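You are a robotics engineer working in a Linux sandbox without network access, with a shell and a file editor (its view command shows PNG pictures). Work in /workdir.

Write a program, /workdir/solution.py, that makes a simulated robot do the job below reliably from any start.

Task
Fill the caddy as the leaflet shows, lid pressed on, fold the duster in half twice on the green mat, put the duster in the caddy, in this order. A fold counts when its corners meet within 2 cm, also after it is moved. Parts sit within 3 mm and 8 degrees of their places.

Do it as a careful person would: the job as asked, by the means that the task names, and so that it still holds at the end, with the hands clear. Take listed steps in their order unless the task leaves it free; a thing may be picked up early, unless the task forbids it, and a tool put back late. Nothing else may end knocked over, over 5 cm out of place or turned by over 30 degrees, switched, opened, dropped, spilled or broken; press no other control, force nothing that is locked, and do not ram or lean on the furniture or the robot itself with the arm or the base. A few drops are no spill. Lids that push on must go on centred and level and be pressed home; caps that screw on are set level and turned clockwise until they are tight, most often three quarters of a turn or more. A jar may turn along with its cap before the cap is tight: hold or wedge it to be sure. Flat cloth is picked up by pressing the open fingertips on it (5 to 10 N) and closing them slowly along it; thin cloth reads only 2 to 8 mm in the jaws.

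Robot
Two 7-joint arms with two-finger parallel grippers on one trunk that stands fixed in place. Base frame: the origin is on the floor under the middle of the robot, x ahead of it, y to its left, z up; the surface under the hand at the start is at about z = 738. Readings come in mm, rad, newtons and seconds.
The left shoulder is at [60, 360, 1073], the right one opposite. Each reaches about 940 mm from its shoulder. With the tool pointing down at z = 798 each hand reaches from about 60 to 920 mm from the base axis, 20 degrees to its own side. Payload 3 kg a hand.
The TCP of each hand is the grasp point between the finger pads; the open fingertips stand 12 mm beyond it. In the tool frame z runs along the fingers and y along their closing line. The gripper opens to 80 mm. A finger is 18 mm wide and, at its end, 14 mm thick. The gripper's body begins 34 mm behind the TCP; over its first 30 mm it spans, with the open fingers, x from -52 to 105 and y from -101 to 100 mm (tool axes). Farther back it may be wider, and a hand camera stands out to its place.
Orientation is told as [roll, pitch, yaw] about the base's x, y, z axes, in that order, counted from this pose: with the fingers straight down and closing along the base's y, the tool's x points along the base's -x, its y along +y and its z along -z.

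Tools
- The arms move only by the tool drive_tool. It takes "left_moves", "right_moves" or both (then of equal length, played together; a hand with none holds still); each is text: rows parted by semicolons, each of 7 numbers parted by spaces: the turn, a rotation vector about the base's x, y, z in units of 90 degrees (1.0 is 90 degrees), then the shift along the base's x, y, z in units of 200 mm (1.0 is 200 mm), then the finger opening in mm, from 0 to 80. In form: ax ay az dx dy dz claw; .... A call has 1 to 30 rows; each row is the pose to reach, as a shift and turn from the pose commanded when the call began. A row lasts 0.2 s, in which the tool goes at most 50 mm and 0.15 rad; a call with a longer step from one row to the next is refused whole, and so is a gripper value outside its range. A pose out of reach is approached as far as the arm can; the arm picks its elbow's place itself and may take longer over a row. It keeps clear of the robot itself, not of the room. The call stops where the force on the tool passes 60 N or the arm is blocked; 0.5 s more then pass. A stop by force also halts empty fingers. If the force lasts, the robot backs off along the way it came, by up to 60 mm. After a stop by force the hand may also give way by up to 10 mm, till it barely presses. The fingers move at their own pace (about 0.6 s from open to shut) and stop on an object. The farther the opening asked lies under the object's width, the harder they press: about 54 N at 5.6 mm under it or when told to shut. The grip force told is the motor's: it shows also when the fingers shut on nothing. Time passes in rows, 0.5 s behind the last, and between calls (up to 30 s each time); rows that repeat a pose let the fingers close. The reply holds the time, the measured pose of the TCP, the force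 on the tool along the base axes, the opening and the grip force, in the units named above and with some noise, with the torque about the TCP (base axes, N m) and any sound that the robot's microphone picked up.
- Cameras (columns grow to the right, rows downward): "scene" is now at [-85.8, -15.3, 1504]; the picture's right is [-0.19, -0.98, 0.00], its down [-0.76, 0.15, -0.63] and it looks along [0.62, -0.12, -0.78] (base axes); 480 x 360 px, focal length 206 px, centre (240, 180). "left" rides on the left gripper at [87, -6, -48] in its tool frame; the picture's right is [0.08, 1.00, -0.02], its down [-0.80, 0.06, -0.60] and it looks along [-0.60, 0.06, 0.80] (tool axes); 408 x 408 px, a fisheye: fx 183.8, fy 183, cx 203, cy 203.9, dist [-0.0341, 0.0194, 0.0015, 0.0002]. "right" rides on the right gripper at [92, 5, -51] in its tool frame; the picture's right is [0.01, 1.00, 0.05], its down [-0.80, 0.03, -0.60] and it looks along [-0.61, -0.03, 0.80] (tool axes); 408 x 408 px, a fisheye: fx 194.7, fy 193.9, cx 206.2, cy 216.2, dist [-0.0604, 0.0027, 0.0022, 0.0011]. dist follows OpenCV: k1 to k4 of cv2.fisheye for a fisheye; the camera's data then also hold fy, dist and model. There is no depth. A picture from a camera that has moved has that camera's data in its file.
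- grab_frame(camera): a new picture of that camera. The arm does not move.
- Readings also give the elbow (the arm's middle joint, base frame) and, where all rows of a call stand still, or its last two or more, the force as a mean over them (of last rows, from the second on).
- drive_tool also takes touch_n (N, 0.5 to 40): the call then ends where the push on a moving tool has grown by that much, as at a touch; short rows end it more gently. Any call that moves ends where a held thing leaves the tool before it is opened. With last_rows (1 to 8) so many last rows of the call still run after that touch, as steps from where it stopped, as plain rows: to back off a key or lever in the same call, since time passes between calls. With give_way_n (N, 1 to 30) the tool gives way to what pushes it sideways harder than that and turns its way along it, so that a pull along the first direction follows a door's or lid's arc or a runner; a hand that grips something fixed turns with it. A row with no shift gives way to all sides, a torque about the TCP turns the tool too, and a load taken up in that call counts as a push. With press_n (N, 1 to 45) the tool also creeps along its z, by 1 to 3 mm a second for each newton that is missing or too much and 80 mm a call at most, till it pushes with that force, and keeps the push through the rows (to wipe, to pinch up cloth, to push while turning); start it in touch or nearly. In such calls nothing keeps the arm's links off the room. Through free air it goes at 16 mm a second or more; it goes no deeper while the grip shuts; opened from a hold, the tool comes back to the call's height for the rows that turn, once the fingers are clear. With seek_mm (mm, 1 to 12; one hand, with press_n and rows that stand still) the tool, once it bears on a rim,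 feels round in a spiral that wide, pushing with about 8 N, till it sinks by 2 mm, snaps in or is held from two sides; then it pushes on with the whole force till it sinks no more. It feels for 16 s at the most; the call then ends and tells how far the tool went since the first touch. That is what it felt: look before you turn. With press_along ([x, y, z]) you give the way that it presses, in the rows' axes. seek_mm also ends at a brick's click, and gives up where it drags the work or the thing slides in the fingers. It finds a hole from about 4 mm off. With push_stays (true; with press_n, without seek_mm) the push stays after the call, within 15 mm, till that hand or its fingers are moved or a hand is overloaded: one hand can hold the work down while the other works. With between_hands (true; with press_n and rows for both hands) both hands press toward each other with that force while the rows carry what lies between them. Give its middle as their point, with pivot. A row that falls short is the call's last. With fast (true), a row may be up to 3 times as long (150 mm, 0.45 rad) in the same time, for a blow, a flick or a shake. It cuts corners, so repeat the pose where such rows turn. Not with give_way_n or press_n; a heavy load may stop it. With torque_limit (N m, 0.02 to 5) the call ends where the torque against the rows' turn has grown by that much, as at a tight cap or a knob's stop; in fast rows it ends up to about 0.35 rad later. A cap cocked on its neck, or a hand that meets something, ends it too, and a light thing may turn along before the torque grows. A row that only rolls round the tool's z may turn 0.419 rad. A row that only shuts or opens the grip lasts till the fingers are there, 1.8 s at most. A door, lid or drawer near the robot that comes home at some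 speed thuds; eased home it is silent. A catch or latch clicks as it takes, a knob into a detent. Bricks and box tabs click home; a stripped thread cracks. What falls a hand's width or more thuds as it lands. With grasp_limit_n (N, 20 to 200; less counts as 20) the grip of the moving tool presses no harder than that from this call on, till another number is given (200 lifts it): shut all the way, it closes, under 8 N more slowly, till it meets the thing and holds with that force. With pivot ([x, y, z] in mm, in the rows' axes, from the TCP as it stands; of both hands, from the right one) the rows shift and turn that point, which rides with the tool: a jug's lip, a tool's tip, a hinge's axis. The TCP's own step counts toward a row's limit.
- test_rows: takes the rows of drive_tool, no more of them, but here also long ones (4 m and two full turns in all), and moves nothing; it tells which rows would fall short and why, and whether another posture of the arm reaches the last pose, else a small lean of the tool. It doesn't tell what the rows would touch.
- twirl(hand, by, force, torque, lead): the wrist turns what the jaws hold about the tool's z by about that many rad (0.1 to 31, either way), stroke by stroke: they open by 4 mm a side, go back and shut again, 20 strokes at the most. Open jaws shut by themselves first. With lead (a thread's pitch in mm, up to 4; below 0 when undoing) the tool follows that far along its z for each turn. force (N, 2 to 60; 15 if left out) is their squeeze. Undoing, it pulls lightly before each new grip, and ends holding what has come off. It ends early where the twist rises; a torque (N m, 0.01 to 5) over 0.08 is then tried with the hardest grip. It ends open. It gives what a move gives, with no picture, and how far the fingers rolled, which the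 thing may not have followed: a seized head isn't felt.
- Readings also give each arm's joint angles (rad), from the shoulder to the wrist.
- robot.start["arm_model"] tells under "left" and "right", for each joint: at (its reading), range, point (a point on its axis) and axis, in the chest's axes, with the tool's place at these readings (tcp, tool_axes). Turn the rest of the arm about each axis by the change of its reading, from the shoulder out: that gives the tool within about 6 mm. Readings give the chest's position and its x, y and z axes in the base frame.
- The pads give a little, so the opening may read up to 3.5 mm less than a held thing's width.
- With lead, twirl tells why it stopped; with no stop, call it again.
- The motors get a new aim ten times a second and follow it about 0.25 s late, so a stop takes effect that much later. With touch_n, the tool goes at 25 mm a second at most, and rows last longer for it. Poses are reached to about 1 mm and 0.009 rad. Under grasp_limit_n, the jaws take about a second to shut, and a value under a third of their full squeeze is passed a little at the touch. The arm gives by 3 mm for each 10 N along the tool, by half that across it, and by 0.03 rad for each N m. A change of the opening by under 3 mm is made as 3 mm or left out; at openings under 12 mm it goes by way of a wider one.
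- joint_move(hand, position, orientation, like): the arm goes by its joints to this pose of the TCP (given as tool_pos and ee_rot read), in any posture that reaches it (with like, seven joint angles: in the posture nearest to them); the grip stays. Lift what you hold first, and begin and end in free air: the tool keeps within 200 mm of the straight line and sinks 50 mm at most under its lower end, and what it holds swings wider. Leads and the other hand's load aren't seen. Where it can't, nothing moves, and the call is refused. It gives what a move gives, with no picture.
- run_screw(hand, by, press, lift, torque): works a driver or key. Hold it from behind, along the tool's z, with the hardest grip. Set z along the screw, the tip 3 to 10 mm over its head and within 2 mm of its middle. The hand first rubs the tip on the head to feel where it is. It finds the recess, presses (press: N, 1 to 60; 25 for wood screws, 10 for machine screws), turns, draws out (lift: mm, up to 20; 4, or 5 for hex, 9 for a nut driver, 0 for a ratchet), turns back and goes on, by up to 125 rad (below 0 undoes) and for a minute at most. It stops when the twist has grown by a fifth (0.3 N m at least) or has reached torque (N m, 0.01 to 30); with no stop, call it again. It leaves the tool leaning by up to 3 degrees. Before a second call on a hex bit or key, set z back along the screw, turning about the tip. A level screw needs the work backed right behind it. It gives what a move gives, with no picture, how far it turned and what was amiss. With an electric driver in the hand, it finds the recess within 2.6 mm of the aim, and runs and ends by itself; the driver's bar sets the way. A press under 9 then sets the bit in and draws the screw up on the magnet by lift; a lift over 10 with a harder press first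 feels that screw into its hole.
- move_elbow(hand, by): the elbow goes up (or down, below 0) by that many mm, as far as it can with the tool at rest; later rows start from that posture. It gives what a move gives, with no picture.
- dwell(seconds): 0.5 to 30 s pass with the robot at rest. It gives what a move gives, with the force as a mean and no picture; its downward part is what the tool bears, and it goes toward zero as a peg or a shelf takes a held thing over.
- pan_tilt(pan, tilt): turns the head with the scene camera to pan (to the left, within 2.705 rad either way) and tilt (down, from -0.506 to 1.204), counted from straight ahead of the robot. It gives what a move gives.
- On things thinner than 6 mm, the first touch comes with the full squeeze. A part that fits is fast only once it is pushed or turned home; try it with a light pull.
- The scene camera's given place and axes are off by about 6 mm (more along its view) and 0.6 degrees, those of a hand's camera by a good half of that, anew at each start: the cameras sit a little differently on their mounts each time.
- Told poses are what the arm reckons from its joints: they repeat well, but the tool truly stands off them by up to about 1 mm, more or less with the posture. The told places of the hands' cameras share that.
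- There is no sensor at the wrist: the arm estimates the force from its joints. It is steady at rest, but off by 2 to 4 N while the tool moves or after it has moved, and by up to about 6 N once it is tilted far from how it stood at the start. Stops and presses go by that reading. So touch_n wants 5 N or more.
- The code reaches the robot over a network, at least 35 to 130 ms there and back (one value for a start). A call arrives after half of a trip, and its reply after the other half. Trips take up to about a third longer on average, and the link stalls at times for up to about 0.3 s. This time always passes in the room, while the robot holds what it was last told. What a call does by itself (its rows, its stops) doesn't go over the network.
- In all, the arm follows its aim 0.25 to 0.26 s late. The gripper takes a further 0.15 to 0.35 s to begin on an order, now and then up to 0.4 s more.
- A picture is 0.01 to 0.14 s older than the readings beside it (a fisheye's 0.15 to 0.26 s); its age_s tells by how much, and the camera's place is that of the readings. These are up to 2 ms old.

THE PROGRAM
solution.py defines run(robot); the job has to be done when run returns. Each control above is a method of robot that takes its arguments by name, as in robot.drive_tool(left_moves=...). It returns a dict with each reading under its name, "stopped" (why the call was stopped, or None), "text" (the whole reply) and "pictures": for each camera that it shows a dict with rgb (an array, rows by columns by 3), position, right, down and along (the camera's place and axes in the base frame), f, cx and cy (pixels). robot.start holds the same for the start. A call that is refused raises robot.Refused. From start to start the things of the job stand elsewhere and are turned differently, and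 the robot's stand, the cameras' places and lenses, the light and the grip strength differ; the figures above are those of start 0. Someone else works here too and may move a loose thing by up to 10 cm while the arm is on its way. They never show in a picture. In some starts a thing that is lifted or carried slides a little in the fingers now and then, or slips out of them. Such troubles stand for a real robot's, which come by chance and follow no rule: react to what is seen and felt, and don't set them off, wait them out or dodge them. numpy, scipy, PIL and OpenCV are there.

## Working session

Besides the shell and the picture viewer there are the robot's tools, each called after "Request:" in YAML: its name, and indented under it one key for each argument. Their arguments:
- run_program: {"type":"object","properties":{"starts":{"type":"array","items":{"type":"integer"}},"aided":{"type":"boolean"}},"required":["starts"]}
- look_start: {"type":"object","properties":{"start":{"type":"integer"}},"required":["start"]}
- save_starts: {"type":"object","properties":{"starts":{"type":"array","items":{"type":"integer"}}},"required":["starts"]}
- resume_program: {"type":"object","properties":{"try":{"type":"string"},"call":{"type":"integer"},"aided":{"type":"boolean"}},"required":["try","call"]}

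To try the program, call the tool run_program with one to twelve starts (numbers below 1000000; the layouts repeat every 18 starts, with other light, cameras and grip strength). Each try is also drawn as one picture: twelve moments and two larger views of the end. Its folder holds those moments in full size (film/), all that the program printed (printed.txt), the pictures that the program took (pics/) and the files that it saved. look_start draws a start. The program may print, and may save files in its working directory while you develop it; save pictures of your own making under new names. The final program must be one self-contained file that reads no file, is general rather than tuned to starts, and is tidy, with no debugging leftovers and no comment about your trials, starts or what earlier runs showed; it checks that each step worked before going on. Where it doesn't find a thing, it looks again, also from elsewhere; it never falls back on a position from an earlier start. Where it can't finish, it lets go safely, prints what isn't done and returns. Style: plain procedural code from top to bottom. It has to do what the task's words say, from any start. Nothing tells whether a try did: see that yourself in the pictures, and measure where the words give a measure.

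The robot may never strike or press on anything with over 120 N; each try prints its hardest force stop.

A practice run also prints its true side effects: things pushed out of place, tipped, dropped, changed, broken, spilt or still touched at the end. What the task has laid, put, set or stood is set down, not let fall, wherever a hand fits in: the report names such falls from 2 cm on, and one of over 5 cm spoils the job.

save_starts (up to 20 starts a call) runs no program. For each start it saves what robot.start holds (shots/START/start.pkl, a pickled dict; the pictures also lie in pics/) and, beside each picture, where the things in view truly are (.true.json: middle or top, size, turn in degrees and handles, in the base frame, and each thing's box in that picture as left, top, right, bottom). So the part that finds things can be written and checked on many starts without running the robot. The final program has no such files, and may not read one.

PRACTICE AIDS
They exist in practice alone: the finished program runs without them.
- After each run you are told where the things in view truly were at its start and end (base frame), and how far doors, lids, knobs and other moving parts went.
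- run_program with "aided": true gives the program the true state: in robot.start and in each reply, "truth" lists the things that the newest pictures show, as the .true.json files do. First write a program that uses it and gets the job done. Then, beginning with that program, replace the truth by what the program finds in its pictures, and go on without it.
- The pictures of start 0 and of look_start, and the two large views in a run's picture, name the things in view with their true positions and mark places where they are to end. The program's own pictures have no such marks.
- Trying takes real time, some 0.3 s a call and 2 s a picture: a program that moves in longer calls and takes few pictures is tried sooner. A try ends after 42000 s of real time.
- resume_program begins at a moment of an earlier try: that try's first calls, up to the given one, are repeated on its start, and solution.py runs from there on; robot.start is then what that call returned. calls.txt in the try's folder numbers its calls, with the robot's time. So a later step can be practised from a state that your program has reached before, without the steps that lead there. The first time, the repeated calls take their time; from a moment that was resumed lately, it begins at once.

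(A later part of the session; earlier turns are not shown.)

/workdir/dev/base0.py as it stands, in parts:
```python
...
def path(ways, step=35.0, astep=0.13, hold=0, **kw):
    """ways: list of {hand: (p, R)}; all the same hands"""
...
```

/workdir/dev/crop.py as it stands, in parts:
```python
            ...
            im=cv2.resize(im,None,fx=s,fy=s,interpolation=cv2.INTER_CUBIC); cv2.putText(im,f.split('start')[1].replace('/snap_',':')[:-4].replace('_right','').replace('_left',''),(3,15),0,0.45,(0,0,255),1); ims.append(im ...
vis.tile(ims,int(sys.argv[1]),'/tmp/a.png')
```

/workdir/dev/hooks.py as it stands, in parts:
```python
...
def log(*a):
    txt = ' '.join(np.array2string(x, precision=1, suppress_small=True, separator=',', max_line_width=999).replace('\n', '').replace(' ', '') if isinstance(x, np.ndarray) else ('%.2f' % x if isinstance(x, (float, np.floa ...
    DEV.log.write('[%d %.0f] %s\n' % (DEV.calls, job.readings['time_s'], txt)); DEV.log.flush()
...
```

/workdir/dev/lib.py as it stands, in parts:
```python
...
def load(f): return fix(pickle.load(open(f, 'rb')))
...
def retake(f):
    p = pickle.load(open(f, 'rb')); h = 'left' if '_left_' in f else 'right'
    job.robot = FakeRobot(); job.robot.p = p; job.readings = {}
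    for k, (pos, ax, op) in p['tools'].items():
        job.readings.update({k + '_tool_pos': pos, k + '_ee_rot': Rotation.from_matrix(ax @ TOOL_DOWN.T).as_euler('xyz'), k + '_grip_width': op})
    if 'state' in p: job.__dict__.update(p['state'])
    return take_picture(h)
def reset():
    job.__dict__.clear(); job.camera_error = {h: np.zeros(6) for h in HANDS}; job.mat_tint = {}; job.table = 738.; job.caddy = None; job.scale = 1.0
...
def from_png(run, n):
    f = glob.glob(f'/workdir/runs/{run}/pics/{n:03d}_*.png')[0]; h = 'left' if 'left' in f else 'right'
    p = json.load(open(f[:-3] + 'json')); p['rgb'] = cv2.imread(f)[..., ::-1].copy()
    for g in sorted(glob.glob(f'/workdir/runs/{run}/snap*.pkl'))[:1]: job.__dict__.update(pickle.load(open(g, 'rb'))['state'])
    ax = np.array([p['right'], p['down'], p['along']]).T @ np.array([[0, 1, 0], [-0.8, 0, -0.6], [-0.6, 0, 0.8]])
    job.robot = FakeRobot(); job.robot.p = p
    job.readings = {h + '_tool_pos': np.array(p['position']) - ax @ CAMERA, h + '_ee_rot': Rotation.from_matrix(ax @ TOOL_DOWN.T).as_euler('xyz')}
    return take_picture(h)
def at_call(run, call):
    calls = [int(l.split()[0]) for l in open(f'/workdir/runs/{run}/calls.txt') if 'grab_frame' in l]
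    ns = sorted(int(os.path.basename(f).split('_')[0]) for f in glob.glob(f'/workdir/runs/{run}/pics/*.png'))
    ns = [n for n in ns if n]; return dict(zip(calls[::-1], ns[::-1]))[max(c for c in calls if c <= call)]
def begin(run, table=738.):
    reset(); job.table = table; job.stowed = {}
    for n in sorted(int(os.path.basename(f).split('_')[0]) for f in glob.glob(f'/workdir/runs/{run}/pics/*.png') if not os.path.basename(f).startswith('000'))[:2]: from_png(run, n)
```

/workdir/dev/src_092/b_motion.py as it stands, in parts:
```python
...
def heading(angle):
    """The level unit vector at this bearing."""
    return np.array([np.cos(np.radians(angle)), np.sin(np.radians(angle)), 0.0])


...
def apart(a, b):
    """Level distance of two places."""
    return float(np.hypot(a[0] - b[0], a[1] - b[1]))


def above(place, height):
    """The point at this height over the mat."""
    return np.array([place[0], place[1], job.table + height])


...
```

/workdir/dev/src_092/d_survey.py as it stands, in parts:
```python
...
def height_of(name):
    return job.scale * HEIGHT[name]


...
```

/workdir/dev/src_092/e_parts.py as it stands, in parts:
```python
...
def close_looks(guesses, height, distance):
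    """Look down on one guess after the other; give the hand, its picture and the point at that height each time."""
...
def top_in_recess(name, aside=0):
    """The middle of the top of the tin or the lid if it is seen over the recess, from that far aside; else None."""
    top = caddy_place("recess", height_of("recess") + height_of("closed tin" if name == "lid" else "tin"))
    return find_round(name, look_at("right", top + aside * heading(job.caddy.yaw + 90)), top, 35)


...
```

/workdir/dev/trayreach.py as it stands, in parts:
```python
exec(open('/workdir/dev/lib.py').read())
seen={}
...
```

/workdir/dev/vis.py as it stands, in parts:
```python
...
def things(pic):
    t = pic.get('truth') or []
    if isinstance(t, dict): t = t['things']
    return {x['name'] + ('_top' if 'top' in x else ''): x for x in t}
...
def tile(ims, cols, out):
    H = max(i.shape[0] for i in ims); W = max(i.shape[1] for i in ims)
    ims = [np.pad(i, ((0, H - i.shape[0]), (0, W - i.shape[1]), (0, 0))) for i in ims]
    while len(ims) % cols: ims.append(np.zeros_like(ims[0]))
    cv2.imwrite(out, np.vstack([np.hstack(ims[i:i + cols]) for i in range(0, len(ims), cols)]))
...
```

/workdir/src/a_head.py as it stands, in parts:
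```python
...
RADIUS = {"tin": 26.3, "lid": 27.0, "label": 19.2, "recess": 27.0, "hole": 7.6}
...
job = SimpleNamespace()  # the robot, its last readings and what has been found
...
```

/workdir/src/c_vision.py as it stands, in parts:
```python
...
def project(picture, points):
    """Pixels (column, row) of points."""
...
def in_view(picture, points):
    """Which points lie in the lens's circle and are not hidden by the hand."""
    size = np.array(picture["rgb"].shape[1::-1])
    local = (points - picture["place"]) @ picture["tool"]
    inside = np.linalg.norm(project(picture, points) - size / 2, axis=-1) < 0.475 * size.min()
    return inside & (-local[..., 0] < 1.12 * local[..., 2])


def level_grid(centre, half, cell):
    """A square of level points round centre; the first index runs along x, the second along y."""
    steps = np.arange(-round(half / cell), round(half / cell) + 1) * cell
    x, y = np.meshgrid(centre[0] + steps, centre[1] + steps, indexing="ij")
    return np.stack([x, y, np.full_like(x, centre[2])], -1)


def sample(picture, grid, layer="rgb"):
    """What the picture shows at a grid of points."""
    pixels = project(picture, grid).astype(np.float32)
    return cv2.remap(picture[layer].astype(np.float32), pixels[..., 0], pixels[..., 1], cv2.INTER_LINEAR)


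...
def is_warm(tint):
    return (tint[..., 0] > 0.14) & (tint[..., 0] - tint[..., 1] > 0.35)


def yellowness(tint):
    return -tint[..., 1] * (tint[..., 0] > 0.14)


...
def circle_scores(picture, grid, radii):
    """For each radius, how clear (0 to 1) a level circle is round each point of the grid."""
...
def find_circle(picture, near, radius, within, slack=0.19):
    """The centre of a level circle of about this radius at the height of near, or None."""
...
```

```bash
cd /workdir && cut -c1-170 runs/104_start164/log.txt | head -40; echo; cut -c1-170 runs/104_start162/log.txt | head -40; sed -n '40,110p' runs/104_start164/calls.txt | cut -c1-100 | grep -n grab
```

```text
[38 50] calib 12 [2.6,-0.6,-6.2] [0.,0.1,0.1] 1.03
[58 71] tin seen False False
[69 88] SETBACK seat_tin the fingers do not hold the part
[87 112] tin seen False False
[102 130] SETBACK seat_tin the tin was not found
[117 142] wound left [0.5,-0.5,-0.7,2.3,-0.3,1.2,-0.1]
[120 147] unwound left [0.1,-0.,0.,2.,0.,1.2,0.1]
[123 153] tin seen False False
[138 174] SETBACK seat_tin the tin was not found
[156 196] tin seen False False
[171 214] SETBACK seat_tin the tin was not found
[189 234] tin seen False False
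[204 250] SETBACK seat_tin the tin was not found
[222 269] tin seen False False
[237 287] SETBACK seat_tin the tin was not found
[255 308] tin seen False False
[270 324] SETBACK seat_tin the tin was not found
[274 329] CRASH "tin", above(sight_seat("recess", 125), height_of("recess")), height_of("block") - height_of("recess"), 12)
    ~~~~~~~~~^^^^^^^^^^^^^^^^^^^^^^^^^^^^^^^^^^^^^^^^^^^^^^^^^^^^^^^^^^^^^^^^^^^^^^^^^^^^^^^^^^^^^^^^^^^^^^^^^^^^^^^^^^^^
  File "solution.py", line 844, in put_round
    poses = ranked_poses("right", upright_choices(seat, pick_round(name, job.guesses[name])), 70)
                                                        ~~~~~~~~~~^^^^^^^^^^^^^^^^^^^^^^^^^
  File "solution.py", line 820, in pick_round
    raise Setback(f"the {name} was not found")
<run_path>.Setback: the tin was not found


[38 53] calib 12 [1.8,1.9,-1.] [-0.4,-0.1,0.1] 0.77
[58 76] tin seen False False
[65 86] band 1446 43.54 41.18 0.63
[73 107] SETBACK seat_tin the tin was not found
[88 122] wound right [0.7,-0.6,-0.7,2.4,-0.4,1.2,0.2]
[91 126] unwound right [0.1,-0.,0.,2.,0.,1.2,0.1]
[94 132] tin seen False False
[101 142] band 1425 42.69 40.85 0.61
[106 151] SETBACK seat_tin the tin was not found
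[124 172] tin seen False False
[131 182] band 1476 43.72 42.06 0.62
[140 200] SETBACK seat_tin the tin was not found
[158 223] tin seen False False
[165 233] band 1444 43.56 40.98 0.63
[173 251] SETBACK seat_tin the tin was not found
[191 273] tin seen False False
[215 313] SETBACK seat_tin the fingers do not hold the part
[233 334] tin seen False False
[249 355] touched [0.5,0.3,0.5] [0.1,1.2,-0.2]
[250 356] pressed [0.1,0.4,0.4] [-0.2,1.6,1.1] 50.10
[258 362] tin seen [0.2,1.4,50.2] [0.2,0.7,0.]
[272 377] wound left [0.4,-0.5,-0.7,2.3,-0.3,1.2,-0.1]
[275 380] unwound left [0.,-0.,0.1,2.,0.,1.2,0.1]
[305 436] touched [-0.3,0.1,6.2] [-0.2,0.1,0.4]
[306 453] sought [-7.1,-0.3,0.9]
[307 455] pressed [-6.8,-0.5,0.9] [0.2,-1.4,2.3] 52.70
[316 464] SOUND press_down<close_tin<persist {'heard': 'snap'}
[316 466] lid proud 0.31 [-0.3,0.3,5.4]
[321 471] brush stands [[0.3,0.3,0.3],[0.4,0.3,0.3]]
[360 537] brush ([444.0, -495.0, 838.0], 1, [778.0, 897.0]) [443.9,-495.4,758.] [1.,0.9,0.] 7.30 [-2.2,1.1,1.2,2.7,-2.3,0.3,0.7]
[362 541] touched [-0.,0.2,-0.7] [-0.9,1.5,0.]
[363 542] pressed [-0.3,0.4,-0.7] [-0.1,1.5,1.] 17.90
[366 546] wound right [-2.6,0.4,1.6,2.8,-1.9,-0.3,0.7]
[369 555] unwound right [-0.2,-0.,0.3,2.,0.,1.2,0.1]
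[372 558] brush stands [[0.3,0.3,0.3],[0.7,0.8,0.8]]
[373 558] FILLED 1.00
[387 576] edge [6.7,3.5,-0.8]
[414 624] draped 0.77 [317.,253.,40.] | [[-23,-60,-32],[64,130,0],[322,9,0],[208,-65,0]] 0.71 [211,135,285,234,353,242]
[433 663] draped 1.02 [316.,301.,41.] | [[316,-160,0],[28,-141,0],[30,141,0],[256,86,2]] 0.93 [289,233,282,253,416,321]
[452 705] draped 1.05 [310.,303.,10.] | [[8,127,0],[291,158,0],[337,-124,0],[51,-148,0]] 0.96 [284,287,286,278,414,389]
2:41 52.2 s grab_frame
5:44 54.1 s grab_frame
8:47 58.6 s grab_frame
9:48 58.6 s grab_frame
11:50 60.8 s grab_frame
12:51 60.8 s grab_frame
14:53 62.8 s grab_frame
15:54 62.9 s grab_frame
19:58 71.2 s grab_frame
22:61 72.8 s grab_frame
26:65 81.9 s grab_frame
37:76 98.2 s grab_frame
38:77 98.3 s grab_frame
40:79 100.4 s grab_frame
41:80 100.5 s grab_frame
43:82 102.7 s grab_frame
44:83 102.8 s grab_frame
48:87 111.6 s grab_frame
51:90 113.2 s grab_frame
55:94 118.7 s grab_frame
59:98 123.3 s grab_frame
63:102 129.5 s grab_frame
70:109 136.6 s grab_frame
71:110 136.7 s grab_frame
```

```bash
cd /workdir && cat > /tmp/t.py <<'E'
exec(open('dev/lib.py').read())
ims=[]
for run,calls in (('104_start162',(65,101)),('104_start164',(65,94,98,102,76,77))):
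    for c in calls:
        n=at_call(run,c); f=glob.glob(f'runs/{run}/pics/{n:03d}_*.png')[0]; im=cv2.imread(f)[::-1,::-1].copy(); cv2.putText(im,f'{run[-3:]}:{c}',(3,15),0,0.5,(0,0,255),1); ims.append(im)
vis.tile(ims,4,'/tmp/a.png')
E
python /tmp/t.py; sed -n '62,72p' runs/104_start164/calls.txt | cut -c1-200; ls runs/104_start164/
```

```text
62 75.4 s drive_tool
63 75.5 s test_rows
64 81.8 s drive_tool
65 81.9 s grab_frame
66 82.2 s test_rows
67 83.9 s drive_tool
68 85.5 s drive_tool
69 87.5 s drive_tool
70 88.6 s drive_tool
71 90.2 s drive_tool
72 91.1 s drive_tool
calls.txt
film
film.png
log.txt
pics
printed.txt
snap_092_right_end.pkl
solution.py
```

View /tmp/a.png

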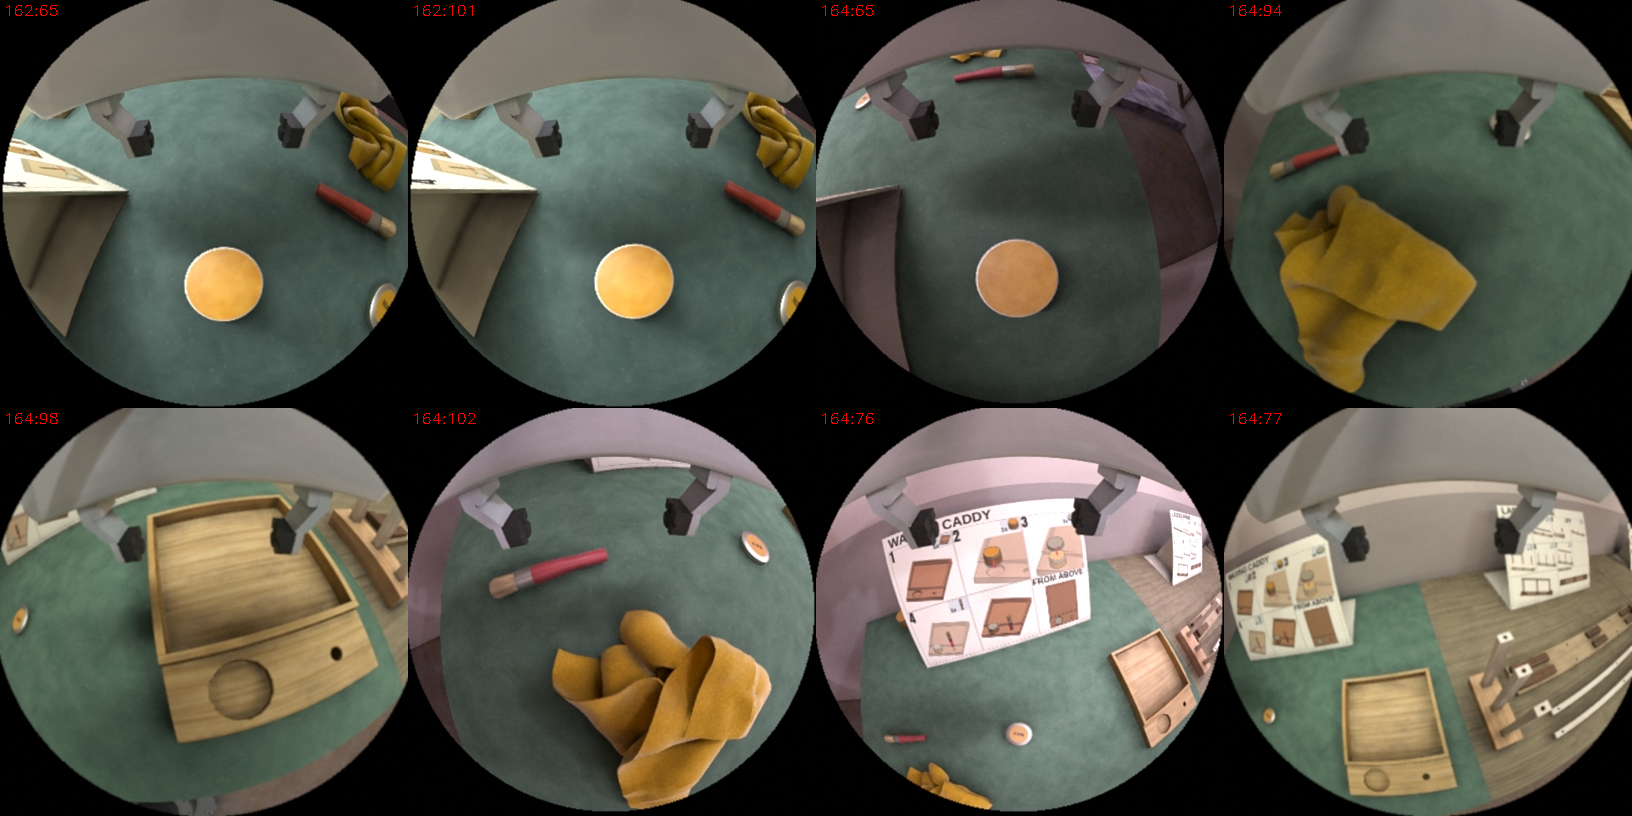

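```bash
cd /workdir && cat > /tmp/t.py <<'E'
exec(open('dev/lib.py').read())
run='104_start162'
begin(run)
for c in (65,101,131,165,198):
    p=from_png(run,at_call(run,c))
    print(job.table, job.scale, job.mat_tint)
    near=above(p['place'],height_of('tin'))
    f=find_circle(p,near,job.scale*RADIUS['tin'],40,0.13); print(near,f)
    if f is not None:
        t=sample(p, level_grid(f, 12, 1), "tint"); print(is_warm(t).mean(), np.median(t,axis=(0,1)))
        r=job.scale*RADIUS['label']; grid=level_grid(f,5+1.2*r+4,0.5); s=circle_scores(p,grid,np.arange(.9*r,1.1*r,.5))*(np.linalg.norm(grid-f,axis=-1)<=5); print('label',s.max())
E
python /tmp/t.py; tail -30 runs/104_start164/printed.txt | cut -c1-200; python - <<'E'
import pickle
p=pickle.load(open('/workdir/runs/104_start164/snap_092_right_end.pkl','rb'))
print(p['state']['mat'], p['state']['guesses'])
tr=p['truth']; tr=tr['things'] if isinstance(tr,dict) else tr
for t in tr: print({k:v for k,v in t.items() if k in('name','centre','size','turn','top')})
E
```

```text
738.0 0.9980240046924755 {'left': array([-0.19, -0.07], dtype=float32), 'right': array([-0.12, -0.09], dtype=float32)}
[774.9   70.   776.92] [772.34  73.48 776.92]
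1.0 [ 0.47 -0.62]
label 0.6590706
738.0 0.9980240046924755 {'left': array([-0.19, -0.07], dtype=float32), 'right': array([-0.12, -0.09], dtype=float32)}
[778.5   70.   776.92] [772.97  73.07 776.92]
1.0 [ 0.45 -0.61]
label 0.6920681
738.0 0.9980240046924755 {'left': array([-0.19, -0.07], dtype=float32), 'right': array([-0.12, -0.09], dtype=float32)}
[776.6   70.4  776.92] [772.12  73.43 776.92]
1.0 [ 0.48 -0.62]
label 0.6563301
738.0 0.9980240046924755 {'left': array([-0.19, -0.07], dtype=float32), 'right': array([-0.12, -0.09], dtype=float32)}
[775.5   70.   776.92] [772.01  73.09 776.92]
1.0 [ 0.47 -0.62]
label 0.6651491
738.0 0.9980240046924755 {'left': array([-0.19, -0.07], dtype=float32), 'right': array([-0.12, -0.09], dtype=float32)}
[776.5   70.4  776.92] [772.53  72.96 776.92]
1.0 [ 0.47 -0.61]
label 0.54337335
[[ 263.80606079  403.19052124  739.3       ]
 [ 506.88223267 -502.46450806  739.3       ]
 [1178.24609375 -322.27163696  739.3       ]
 [ 935.16992188  583.38342285  739.3       ]] {'caddy': array([ 671. , -305. ,  739.3]), 'tin': [array([449. , 157. , 739.3]), array([ 548. , -257. ,  739.3]), array([491. , 280. , 739.3])], 'lid': [array([623. ,  61. , 739.3]), array([449. , 157. , 739.3]), array([371. , 238. , 739.3])], 'brush': [array([587. , 328. , 739.3]), array([602. , 268. , 739.3]), array([905. , -98. , 739.3])]}
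{'name': 'wax tin', 'centre': [935.0, 381.0, 758.0], 'size': [52.0, 52.0, 39.0]}
{'name': 'wax brush', 'centre': [590.0, 329.0, 747.0], 'size': [22.0, 22.0, 117.0]}
{'name': 'tin lid', 'centre': [625.0, 63.0, 744.0], 'size': [54.0, 54.0, 11.0]}
{'name': 'duster', 'centre': [459.0, 223.0, 757.0]}
{'name': 'green mat', 'top': [725.0, 42.0, 738.0], 'size': [930.0, 690.0]}
{'name': 'caddy', 'top': [698.0, -294.0, 744.0], 'size': [189.0, 189.0]}
{'name': 'ladder rung', 'centre': [659.0, -528.0, 842.0], 'size': [23.0, 15.0, 196.0]}
{'name': 'ladder rung', 'centre': [716.0, -513.0, 842.0], 'size': [23.0, 15.0, 196.0]}
{'name': 'ladder rung', 'centre': [773.0, -498.0, 842.0], 'size': [23.0, 15.0, 196.0]}
{'name': 'caddy', 'centre': [664.0, -301.0, 753.0], 'size': [208.0, 277.0, 29.0]}
{'name': 'waxing caddy leaflet', 'centre': [941.0, 88.0, 880.0], 'size': [449.0, 206.0, 283.0]}
{'name': 'rung stand', 'centre': [716.0, -513.0, 753.0], 'size': [176.0, 59.0, 33.0]}
```

```bash
cd /workdir && cat > /tmp/t.py <<'E'
exec(open('dev/lib.py').read())
import time
rows=[]
fs=sorted(glob.glob('runs/*/snap_*close_looks.pkl')+glob.glob('runs/*/snap_*top_in_recess.pkl'))
print(len(fs))
def ring(p,f,r): 
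    pts=np.array([[f+job.scale*q*heading(a) for a in range(0,360,10)] for q in r]); return np.median(-sample(p,pts,'tint')[...,1]+sample(p,pts,'tint')[...,0])
t0=time.time()
for f in fs[::-1][::3]:
    if time.time()-t0>240: break
    try:
        raw=pickle.load(open(f,'rb')); 
        if 'state' not in raw or 'mat_tint' not in raw['state']: continue
        reset(); p=retake(f)
    except Exception as e: print(e); continue
    T=vis.things(raw)
    for name,tn in (('tin','wax tin'),('lid','tin lid')):
        if tn not in T or T[tn].get('tilt',0)>10: continue
        top=np.array([*T[tn]['centre'][:2],T[tn]['foot_top_z'][1]])
        if apart(top,p['place'])>110: continue
        if name=='tin' and 'tin lid' in T and apart(T['tin lid']['centre'],top)<20: continue
        c=find_circle(p,top,job.scale*RADIUS[name],20,0.13)
        if c is None: rows.append((name,-9,0,f)); continue
        rows.append((name,ring(p,c,(22,23))/ring(p,c,(12,14,16)),ring(p,c,(12,14,16)),f))
for name in ('tin','lid'):
    r=sorted([x for x in rows if x[0]==name],key=lambda x:x[1]); print(name,len(r),np.round([x[1] for x in r],2), np.min([x[2] for x in r if x[1]>-9]))
    print([x[3] for x in r if x[1]==-9])
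E
python /tmp/t.py
```

```text
19
tin 2 [0.89 0.94] 1.2085361
[]Traceback (most recent call last):
  File "/tmp/t.py", line 26, in <module>
    r=sorted([x for x in rows if x[0]==name],key=lambda x:x[1]); print(name,len(r),np.round([x[1] for x in r],2), np.min([x[2] for x in r if x[1]>-9]))
                                                                                                                  ~~~~~~^^^^^^^^^^^^^^^^^^^^^^^^^^^^^^
    return _wrapreduction(a, np.minimum, 'min', axis, None, out,
                          keepdims=keepdims, initial=initial, where=where)
    return ufunc.reduce(obj, axis, dtype, out, **passkwargs)
           ~~~~~~~~~~~~^^^^^^^^^^^^^^^^^^^^^^^^^^^^^^^^^^^^^
ValueError: zero-size array to reduction operation minimum which has no identity
```

```bash
cd /workdir && cat > /tmp/t2.py <<'E'
exec(open('dev/lib.py').read())
run='104_start164'
begin(run)
ims=[]
for c in (76,77,79,80,82,83,109,112,115):
    p=from_png(run,at_call(run,c))
    top=np.array([935,381,777.5])
    g=level_grid(top,60,3)
    r=circle_scores(p,g,[job.scale*RADIUS['tin']])[0]; y=ndimage.uniform_filter(in_view(p,g)*yellowness(sample(p,g,'tint')).clip(0,.3),7)
    print(c,p['place'],in_view(p,top),r[17:24,17:24].max(),y[20,20])
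    im=p['rgb'][...,::-1].copy(); cv2.circle(im,tuple(project(p,top).astype(int).tolist()),16,(0,0,255),1); ims.append(im[::-1,::-1].copy())
vis.tile([ims[i] for i in (0,2,4,6,7,8)],3,'/tmp/a.png')
E
python /tmp/t2.py
```

```text
76 [ 622.2   52.6 1156.8] True 0.22097977 0.10882997
77 [ 613.22 -410.82 1161.82] True 0.04380723 0.0
79 [ 497.7  273.  1168.9] False 0.0 0.0
80 [ 490.23 -191.54 1176.26] True 0.06609445 0.0
82 [ 423.9  263.  1191.8] False 0.0 0.0
83 [ 418.32 -441.55 1198.47] False 0.0 0.0
109 [ 600.5   96.7 1156.1] True 0.48243794 0.29999992
112 [ 477.5  318.3 1170.4] False 0.0 0.0
115 [ 403.4  307.3 1191.1] False 0.0 0.0
```

View /tmp/a.png

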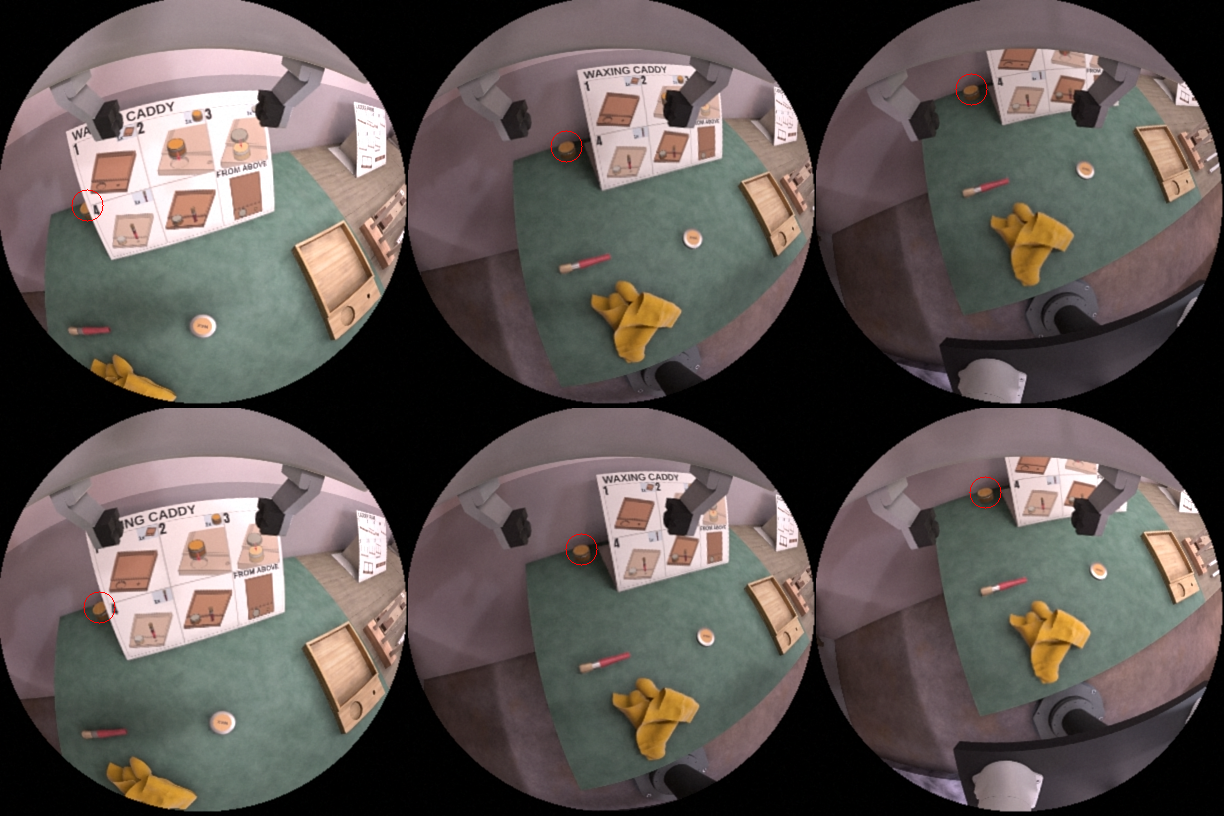

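```bash
cd /workdir && cat > /tmp/t.py <<'E'
exec(open('dev/lib.py').read())
import time
def ring(p,f,r): 
    pts=np.array([[f+job.scale*q*heading(a) for a in range(0,360,10)] for q in r]); return np.median(sample(p,pts,'tint')@[1,-1])
rows=[]
runs=[os.path.basename(d) for d in sorted(glob.glob('runs/*_start*')) if os.path.exists(d+'/log.txt') and 'calib' in open(d+'/log.txt').read() and glob.glob(d+'/snap*.pkl') and len(glob.glob(d+'/pics/*.png'))>30]
print(len(runs))
t0=time.time()
for run in runs[::-1]:
    if time.time()-t0>400: break
    begin(run)
    for f in sorted(glob.glob(f'runs/{run}/pics/*.json')):
        if 'true' in f or '000_' in f: continue
        n=int(os.path.basename(f).split('_')[0]); z=json.load(open(f))['position'][2]-job.table
        for name,h in (('tin',39),('lid',11),('tin',52)):
            if abs(z-115-h)<7:
                p=from_png(run,n); c=find_circle(p,above(p['place'],h),job.scale*RADIUS[name],40,0.13)
                if c is None or is_warm(sample(p, level_grid(c, 12, 1), "tint")).mean() < 0.5: continue
                r=job.scale*RADIUS['label']; grid=level_grid(c,5+1.2*r+4,0.5); s=circle_scores(p,grid,np.arange(.9*r,1.1*r,.5))*(np.linalg.norm(grid-c,axis=-1)<=5)
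                rows.append((ring(p,c,(22,23))/ring(p,c,(12,14,16)),s.max(),ring(p,c,(12,14,16)),h,run,n)); break
pickle.dump(rows,open('/tmp/rows.pkl','wb'))
rows.sort()
print(len(rows)); print(' '.join(f'{r[0]:.2f}/{r[1]:.2f}/{r[3]}' for r in rows)); print(sorted(round(float(r[2]),2) for r in rows)[:20])
E
python /tmp/t.py
```

```text
74
697
0.02/0.94/39 0.12/0.93/11 0.12/0.80/39 0.12/0.73/39 0.13/0.93/11 0.13/0.90/52 0.13/0.89/11 0.13/0.90/52 0.14/0.90/11 0.14/0.95/52 0.14/0.95/11 0.14/0.90/11 0.14/0.91/52 0.15/0.87/52 0.15/0.92/52 0.15/0.95/11 0.15/0.89/11 0.15/0.89/11 0.15/0.92/11 0.15/0.90/11 0.15/0.91/11 0.15/0.91/11 0.15/0.86/52 0.16/0.91/11 0.16/0.90/11 0.16/0.87/52 0.16/0.89/11 0.16/0.91/11 0.16/0.94/11 0.16/0.87/11 0.16/0.89/11 0.17/0.90/11 0.17/0.87/11 0.17/0.88/11 0.17/0.88/52 0.17/0.92/11 0.17/0.91/11 0.17/0.93/11 0.17/0.90/11 0.18/0.92/11 0.18/0.91/52 0.18/0.90/52 0.18/0.90/52 0.18/0.90/11 0.18/0.92/11 0.18/0.90/39 0.18/0.90/52 0.18/0.92/11 0.18/0.91/11 0.18/0.93/11 0.18/0.91/11 0.18/0.87/52 0.18/0.93/11 0.18/0.90/11 0.18/0.93/11 0.19/0.93/11 0.19/0.90/11 0.19/0.91/52 0.19/0.93/52 0.19/0.89/52 0.19/0.88/11 0.19/0.91/11 0.19/0.91/52 0.19/0.90/52 0.20/0.91/11 0.20/0.93/11 0.20/0.91/11 0.20/0.92/11 0.20/0.90/11 0.20/0.93/11 0.20/0.96/11 0.21/0.93/11 0.21/0.89/11 0.21/0.92/11 0.21/0.93/11 0.21/0.91/11 0.21/0.94/11 0.21/0.93/11 0.21/0.95/52 0.21/0.94/11 0.21/0.90/52 0.21/0.87/11 0.21/0.92/52 0.22/0.92/11 0.22/0.94/11 0.22/0.92/11 0.22/0.92/39 0.22/0.91/11 0.22/0.93/11 0.22/0.92/11 0.22/0.94/11 0.22/0.90/52 0.22/0.93/11 0.22/0.94/11 0.22/0.89/11 0.22/0.93/52 0.22/0.93/11 0.22/0.89/11 0.22/0.91/11 0.22/0.89/11 0.22/0.87/11 0.23/0.92/52 0.23/0.91/11 0.23/0.88/11 0.23/0.91/11 0.23/0.91/52 0.23/0.91/11 0.23/0.91/11 0.23/0.89/52 0.23/0.90/52 0.24/0.91/11 0.24/0.90/11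 0.24/0.88/52 0.24/0.91/52 0.24/0.91/11 0.24/0.90/11 0.24/0.91/52 0.24/0.91/11 0.24/0.90/11 0.25/0.88/52 0.25/0.90/11 0.25/0.89/11 0.25/0.92/11 0.25/0.90/11 0.25/0.93/11 0.25/0.88/11 0.25/0.89/52 0.25/0.87/52 0.25/0.92/11 0.25/0.92/11 0.25/0.88/11 0.26/0.89/11 0.26/0.89/52 0.26/0.89/11 0.26/0.88/52 0.27/0.89/52 0.27/0.89/11 0.28/0.88/11 0.28/0.87/39 0.28/0.89/11 0.28/0.81/11 0.28/0.89/52 0.28/0.86/11 0.29/0.90/11 0.29/0.86/11 0.29/0.86/52 0.29/0.87/11 0.30/0.89/11 0.30/0.86/52 0.31/0.91/11 0.31/0.84/52 0.32/0.90/11 0.33/0.76/52 0.37/0.78/39 0.38/0.78/39 0.42/0.66/52 0.44/0.48/39 0.45/0.70/39 0.46/0.78/52 0.46/0.67/39 0.46/0.66/39 0.47/0.67/39 0.52/0.55/39 0.52/0.48/39 0.53/0.74/39 0.54/0.54/39 0.55/0.66/39 0.57/0.58/39 0.66/0.55/39 0.66/0.52/52 0.71/0.50/39 0.72/0.41/52 0.73/0.40/39 0.73/0.40/52 0.73/0.44/52 0.74/0.50/39 0.75/0.49/39 0.75/0.45/39 0.75/0.45/39 0.76/0.42/52 0.77/0.47/39 0.80/0.43/52 0.80/0.44/39 0.80/0.42/52 0.80/0.43/52 0.81/0.43/52 0.81/0.44/39 0.81/0.42/52 0.81/0.45/39 0.82/0.43/52 0.82/0.42/52 0.82/0.41/52 0.82/0.45/39 0.83/0.43/52 0.83/0.43/39 0.83/0.45/52 0.83/0.51/39 0.84/0.45/52 0.84/0.44/39 0.84/0.41/52 0.84/0.43/39 0.84/0.43/52 0.84/0.43/52 0.84/0.43/52 0.84/0.41/52 0.85/0.42/52 0.85/0.41/52 0.85/0.49/39 0.85/0.45/52 0.85/0.42/52 0.85/0.40/52 0.85/0.41/52 0.85/0.41/52 0.85/0.44/52 0.85/0.39/52 0.86/0.44/52 0.86/0.48/39 0.86/0.41/52 0.87/0.43/39 0.87/0.42/52 0.87/0.40/52 0.87/0.42/52 0.87/0.39/52 0.87/0.40/52 0.87/0.39/52 0.87/0.42/52 0.87/0.45/52 0.87/0.44/52 0.87/0.43/52 0.87/0.40/52 0.88/0.43/39 0.88/0.46/39 0.88/0.47/39 0.88/0.41/52 0.88/0.40/52 0.88/0.42/52 0.88/0.43/39 0.88/0.43/39 0.88/0.43/52 0.89/0.40/52 0.89/0.39/52 0.89/0.44/39 0.89/0.40/52 0.89/0.40/52 0.90/0.40/52 0.90/0.40/52 0.90/0.39/52 0.90/0.42/52 0.90/0.48/39 0.90/0.40/52 0.90/0.41/52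 0.90/0.40/52 0.90/0.40/52 0.90/0.39/52 0.90/0.41/52 0.90/0.41/52 0.90/0.35/52 0.90/0.43/52 0.90/0.42/39 0.91/0.40/52 0.91/0.43/52 0.91/0.40/52 0.91/0.36/39 0.91/0.42/52 0.91/0.41/52 0.91/0.41/39 0.91/0.45/39 0.91/0.38/52 0.91/0.41/52 0.91/0.45/39 0.92/0.40/52 0.92/0.43/39 0.92/0.42/52 0.92/0.39/52 0.92/0.41/52 0.92/0.39/52 0.92/0.39/52 0.92/0.41/39 0.92/0.43/39 0.92/0.43/39 0.92/0.46/39 0.92/0.42/39 0.92/0.40/52 0.92/0.43/52 0.92/0.39/52 0.92/0.40/52 0.92/0.37/52 0.93/0.39/52 0.93/0.42/52 0.93/0.41/52 0.93/0.40/52 0.93/0.41/52 0.93/0.38/52 0.93/0.43/52 0.93/0.41/52 0.93/0.37/52 0.93/0.43/39 0.93/0.43/39 0.93/0.43/52 0.93/0.42/52 0.93/0.40/39 0.93/0.37/52 0.93/0.39/52 0.93/0.42/39 0.93/0.45/39 0.93/0.40/52 0.94/0.43/39 0.94/0.42/52 0.94/0.40/52 0.94/0.41/52 0.94/0.41/52 0.94/0.38/52 0.94/0.25/39 0.94/0.42/39 0.94/0.39/52 0.94/0.40/52 0.94/0.38/39 0.94/0.39/52 0.94/0.40/39 0.94/0.40/52 0.94/0.45/39 0.94/0.40/52 0.95/0.39/52 0.95/0.41/39 0.95/0.40/52 0.95/0.42/39 0.95/0.41/39 0.95/0.38/52 0.95/0.44/39 0.95/0.42/39 0.95/0.38/52 0.95/0.55/39 0.95/0.39/39 0.95/0.41/39 0.95/0.40/52 0.95/0.34/52 0.95/0.80/52 0.95/0.44/39 0.95/0.45/39 0.95/0.40/39 0.96/0.39/52 0.96/0.41/39 0.96/0.39/52 0.96/0.62/11 0.96/0.41/39 0.96/0.44/39 0.96/0.39/52 0.96/0.39/52 0.96/0.39/39 0.96/0.41/52 0.96/0.85/52 0.96/0.42/39 0.96/0.39/52 0.96/0.40/52 0.96/0.40/39 0.96/0.39/52 0.96/0.39/52 0.96/0.34/52 0.96/0.40/52 0.96/0.34/52 0.96/0.41/39 0.96/0.41/52 0.96/0.41/52 0.96/0.40/52 0.96/0.42/39 0.96/0.42/52 0.96/0.41/52 0.96/0.39/52 0.96/0.41/39 0.96/0.38/39 0.97/0.40/39 0.97/0.42/39 0.97/0.40/39 0.97/0.42/52 0.97/0.40/39 0.97/0.82/52 0.97/0.40/52 0.97/0.42/39 0.97/0.61/11 0.97/0.32/39 0.97/0.32/52 0.97/0.41/39 0.97/0.42/39 0.97/0.47/11 0.97/0.31/39 0.97/0.40/39 0.97/0.33/39 0.97/0.38/52 0.97/0.46/11 0.97/0.27/11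 0.97/0.48/11 0.97/0.44/11 0.97/0.38/39 0.97/0.37/52 0.97/0.39/39 0.98/0.40/39 0.98/0.47/11 0.98/0.36/11 0.98/0.38/39 0.98/0.40/39 0.98/0.37/52 0.98/0.46/11 0.98/0.41/39 0.98/0.41/39 0.98/0.37/52 0.98/0.37/52 0.98/0.82/52 0.98/0.38/52 0.98/0.46/11 0.98/0.49/11 0.98/0.39/52 0.98/0.49/11 0.98/0.26/11 0.98/0.80/52 0.98/0.48/11 0.98/0.47/11 0.98/0.39/39 0.98/0.32/52 0.98/0.47/11 0.98/0.40/39 0.98/0.38/39 0.98/0.43/39 0.98/0.29/11 0.98/0.46/11 0.98/0.41/39 0.98/0.24/39 0.98/0.50/11 0.98/0.30/39 0.99/0.46/11 0.99/0.46/11 0.99/0.48/11 0.99/0.08/39 0.99/0.62/39 0.99/0.41/39 0.99/0.36/11 0.99/0.34/52 0.99/0.46/11 0.99/0.86/52 0.99/0.47/11 0.99/0.43/11 0.99/0.46/11 0.99/0.80/52 0.99/0.38/52 0.99/0.81/52 0.99/0.39/39 0.99/0.39/39 0.99/0.39/39 0.99/0.39/39 0.99/0.39/39 0.99/0.46/11 0.99/0.65/39 0.99/0.47/11 0.99/0.51/11 0.99/0.39/39 0.99/0.44/11 0.99/0.48/11 0.99/0.47/11 0.99/0.51/11 0.99/0.38/39 0.99/0.78/52 0.99/0.62/39 0.99/0.42/11 0.99/0.40/39 0.99/0.01/11 0.99/0.49/11 1.00/0.26/39 1.00/0.60/11 1.00/0.44/11 1.00/0.46/11 1.00/0.39/39 1.00/0.37/52 1.00/0.48/11 1.00/0.37/52 1.00/0.37/52 1.00/0.47/11 1.00/0.32/52 1.00/0.35/52 1.00/0.38/39 1.00/0.46/11 1.00/0.37/11 1.00/0.45/11 1.00/0.36/39 1.00/0.37/39 1.00/0.43/11 1.00/0.62/39 1.00/0.37/52 1.00/0.45/11 1.00/0.81/52 1.00/0.47/11 1.00/0.43/11 1.00/0.45/11 1.00/0.80/52 1.00/0.44/11 1.00/0.85/52 1.00/0.46/11 1.00/0.04/11 1.00/0.38/39 1.01/0.52/11 1.01/0.32/39 1.01/0.45/11 1.01/0.37/39 1.01/0.81/52 1.01/0.37/52 1.01/0.31/52 1.01/0.45/11 1.01/0.84/52 1.01/0.34/39 1.01/0.83/52 1.01/0.37/39 1.01/0.27/39 1.01/0.30/39 1.01/0.53/11 1.01/0.49/11 1.01/0.34/52 1.01/0.53/11 1.01/0.45/11 1.01/0.31/52 1.01/0.42/11 1.01/0.07/11 1.01/0.37/52 1.01/0.27/52 1.01/0.36/39 1.01/0.38/52 1.01/0.46/11 1.01/0.46/11 1.01/0.44/11 1.02/0.46/11 1.02/0.51/11 1.02/0.84/52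 1.02/0.44/11 1.02/0.33/39 1.02/0.34/39 1.02/0.40/39 1.02/0.33/39 1.02/0.47/11 1.02/0.46/11 1.02/0.43/11 1.02/0.34/39 1.02/0.45/11 1.02/0.45/11 1.02/0.48/11 1.02/0.46/11 1.02/0.47/11 1.02/0.25/39 1.02/0.47/11 1.02/0.83/52 1.02/0.35/52 1.02/0.84/52 1.02/0.32/52 1.02/0.39/39 1.02/0.83/52 1.02/0.48/11 1.02/0.48/11 1.02/0.08/52 1.02/0.81/52 1.03/0.45/11 1.03/0.34/39 1.03/0.34/52 1.03/0.37/52 1.03/0.47/11 1.03/0.35/39 1.03/0.45/11 1.03/0.17/11 1.03/0.12/39 1.03/0.47/11 1.03/0.43/11 1.03/0.71/52 1.03/0.40/11 1.03/0.35/52 1.03/0.38/39 1.03/0.48/11 1.03/0.70/52 1.03/0.40/11 1.03/0.86/52 1.03/0.35/52 1.03/0.33/52 1.03/0.46/11 1.03/0.34/39 1.03/0.34/39 1.03/0.35/52 1.03/0.42/11 1.03/0.35/39 1.03/0.64/11 1.03/0.44/11 1.03/0.34/52 1.03/0.45/11 1.04/0.70/52 1.04/0.50/11 1.04/0.35/52 1.04/0.45/39 1.04/0.04/39 1.04/0.39/39 1.04/0.72/52 1.04/0.48/11 1.04/0.47/11 1.04/0.35/52 1.04/0.34/52 1.04/0.33/11 1.04/0.71/52 1.04/0.33/52 1.04/0.46/11 1.04/0.09/11 1.04/0.36/52 1.04/0.48/11 1.04/0.17/11 1.04/0.38/39 1.04/0.47/11 1.04/0.23/39 1.04/0.45/11 1.04/0.46/11 1.04/0.37/39 1.04/0.40/11 1.04/0.44/11 1.04/0.36/52 1.04/0.34/52 1.04/0.46/11 1.04/0.35/52 1.04/0.36/52 1.04/0.04/39 1.05/0.35/39 1.05/0.45/11 1.05/0.47/11 1.05/0.46/11 1.05/0.48/11 1.05/0.46/11 1.05/0.37/39 1.05/0.20/39 1.05/0.23/52 1.05/0.33/52 1.05/0.44/11 1.05/0.45/11 1.05/0.37/52 1.05/0.39/52 1.05/0.81/52 1.05/0.23/52 1.05/0.25/39 1.05/0.47/11 1.05/0.24/39 1.05/0.78/39 1.06/0.47/11 1.06/0.35/39 1.06/0.27/39 1.06/0.32/39 1.06/0.39/52 1.06/0.47/11 1.06/0.49/11 1.06/0.47/11 1.06/0.75/52 1.07/0.09/11 1.07/0.34/39 1.07/0.34/39 1.07/0.09/11 1.07/0.38/39 1.07/0.25/52 1.07/0.32/52 1.07/0.47/11 1.07/0.30/52 1.08/0.37/52 1.08/0.32/52 1.08/0.47/11 1.09/0.74/52 1.09/0.77/52 1.09/0.28/39 1.09/0.32/39 1.09/0.31/39 1.10/0.36/39 1.10/0.29/52 1.10/0.30/52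 1.10/0.38/39 1.10/0.39/39 1.10/0.29/52 1.10/0.64/52 1.10/0.15/39 1.11/0.75/39 1.11/0.36/52 1.12/0.40/52 1.12/0.75/52 1.12/0.78/39 1.13/0.40/39 1.13/0.70/52 1.13/0.76/39 1.14/0.81/39 1.14/0.72/39 1.14/0.77/39 1.16/0.73/39 1.16/0.78/39 1.16/0.73/39 1.17/0.72/39 1.17/0.72/39 1.17/0.73/39 1.18/0.76/39 1.19/0.70/39 1.20/0.66/39 1.22/0.74/39 1.23/0.67/39 1.33/0.87/39 1.38/0.86/39
[0.35, 0.36, 0.38, 0.38, 0.38, 0.38, 0.38, 0.38, 0.39, 0.39, 0.39, 0.39, 0.39, 0.39, 0.39, 0.4, 0.4, 0.4, 0.4, 0.4]
```

```bash
cd /workdir && cat > /tmp/t.py <<'E'
exec(open('dev/lib.py').read())
rows=sorted(pickle.load(open('/tmp/rows.pkl','rb')))
sel=[r for r in rows if 0.325<r[0]<0.725]+[r for r in rows if r[0]<0.325 and r[3]==39]+[r for r in rows if r[0]>0.9 and r[1]>0.55][::4]
ims=[]
for r in sel:
    f=glob.glob(f'runs/{r[4]}/pics/{r[5]:03d}_*.png')[0]; im=cv2.imread(f)[::-1,::-1][200:370,130:300].copy()
    cv2.putText(im,f'{r[0]:.2f}/{r[1]:.2f}/{r[3]}/{r[2]:.1f}',(3,13),0,0.45,(0,0,255),1); cv2.putText(im,r[4]+':%d'%r[5],(3,165),0,0.45,(0,0,255),1); ims.append(im)
vis.tile(ims,9,'/tmp/a.png')
E
python /tmp/t.py
```

```text
(no output)
```

View /tmp/a.png

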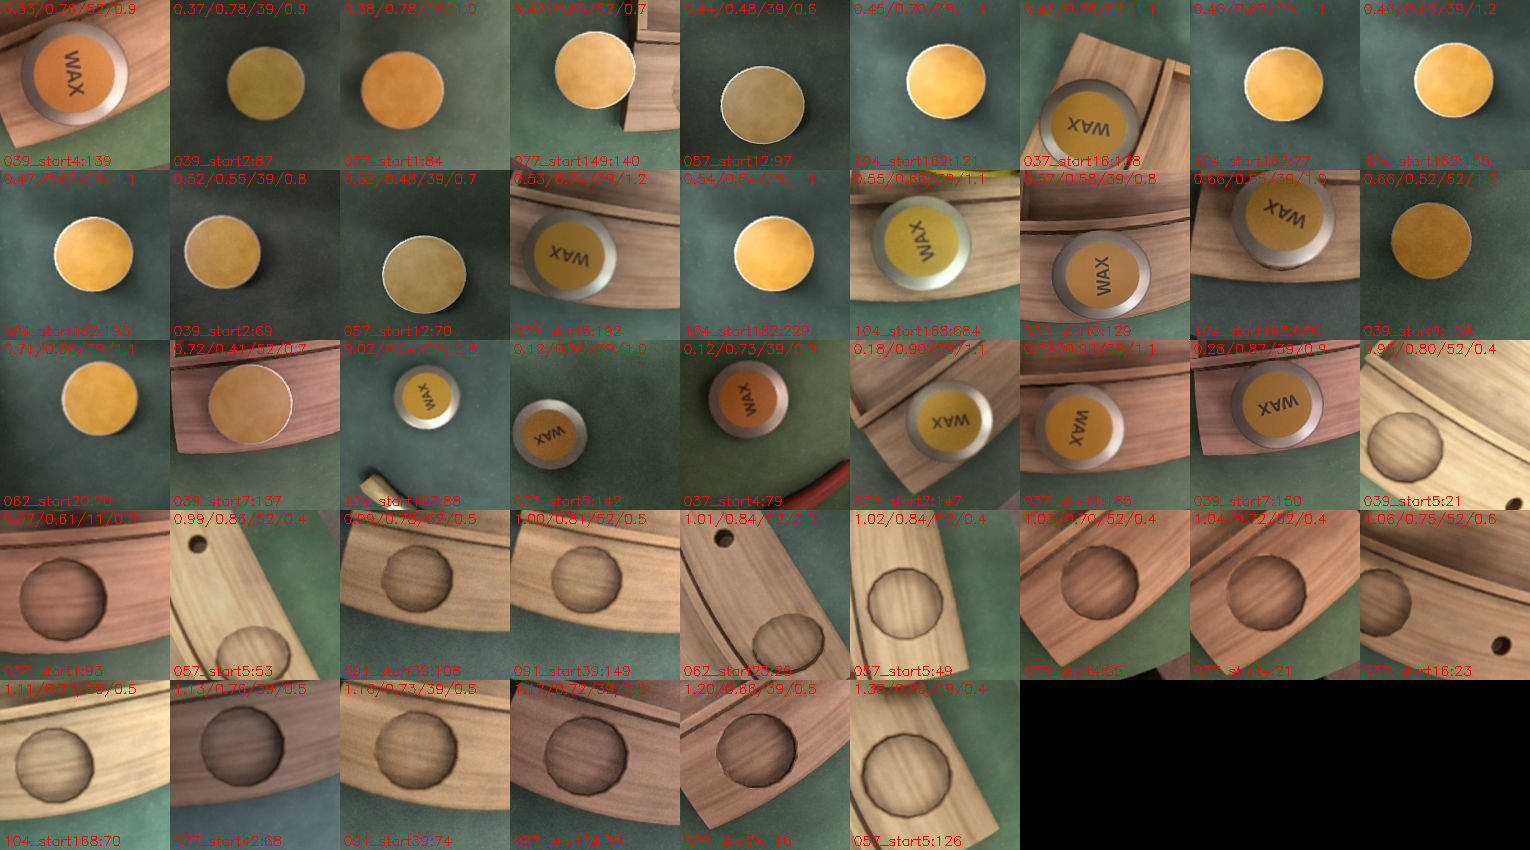

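```bash
cd /workdir && cat > /tmp/t.py <<'E'
exec(open('dev/lib.py').read())
rows=pickle.load(open('/tmp/rows.pkl','rb'))
def ring(p,f,r): 
    pts=np.array([[f+job.scale*q*heading(a) for a in range(0,360,10)] for q in r]); return np.median(sample(p,pts,'tint')@[1,-1])
out=[];last=None
for r in rows:
    if r[4]!=last: begin(r[4]); last=r[4]
    p=from_png(r[4],r[5]); name='lid' if r[3]==11 else 'tin'
    c=find_circle(p,above(p['place'],r[3]),job.scale*RADIUS[name],40,0.13)
    red=sample(p,level_grid(c,11,1))[...,0]+8
    out.append((np.percentile(red,6)/np.median(red),ring(p,c,(5,9,13))-ring(p,c,(36,40)),*r))
pickle.dump(out,open('/tmp/rows2.pkl','wb'))
a=np.array([o[:5] for o in out])
H=np.histogram2d(a[:,0],a[:,1],bins=[np.arange(0.3,1.01,0.05),[-1,-.05,0,.05,.1,.15,.2,.25,.3,.4,.6,2]])
print('   ',H[2]); 
for e,h in zip(H[1],H[0]): print('%.2f'%e,' '.join('%4d'%x for x in h))
E
python /tmp/t.py
```

```text
    [-1.   -0.05  0.    0.05  0.1   0.15  0.2   0.25  0.3   0.4   0.6   2.  ]
0.30    0    0    0    0    0    0    0    0    0    0    0
0.35    0    0    0    0    0    0    0    0    0    0    0
0.40    0    0    0    0    0    0    0    0    0    0    0
0.45    0    0    0    0    0    0    0    0    0    0    4
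0.50    0    0    0    0    0    0    0    0    1    4   19
0.55    0    0    0    0    0    0    0    1    2   14   41
0.60    0    0    0    0    0    0    1    0    3   10   45
0.65    0    0    0    0    0    0    1    0    3    5   11
0.70    0    0    0    0    0    0    0    0    0    0    1
0.75    0    0    0    0    0    0    0    0    0    0    1
0.80    0    1    1    0    0    0    0    0    0    0    1
0.85    0    5   15    0    0    0    0    0    3    1   11
0.90    0   76   43    1    3    0    3    1   25   16   44
0.95    0   25    4    0    3    7    1   24   38   62  116
```

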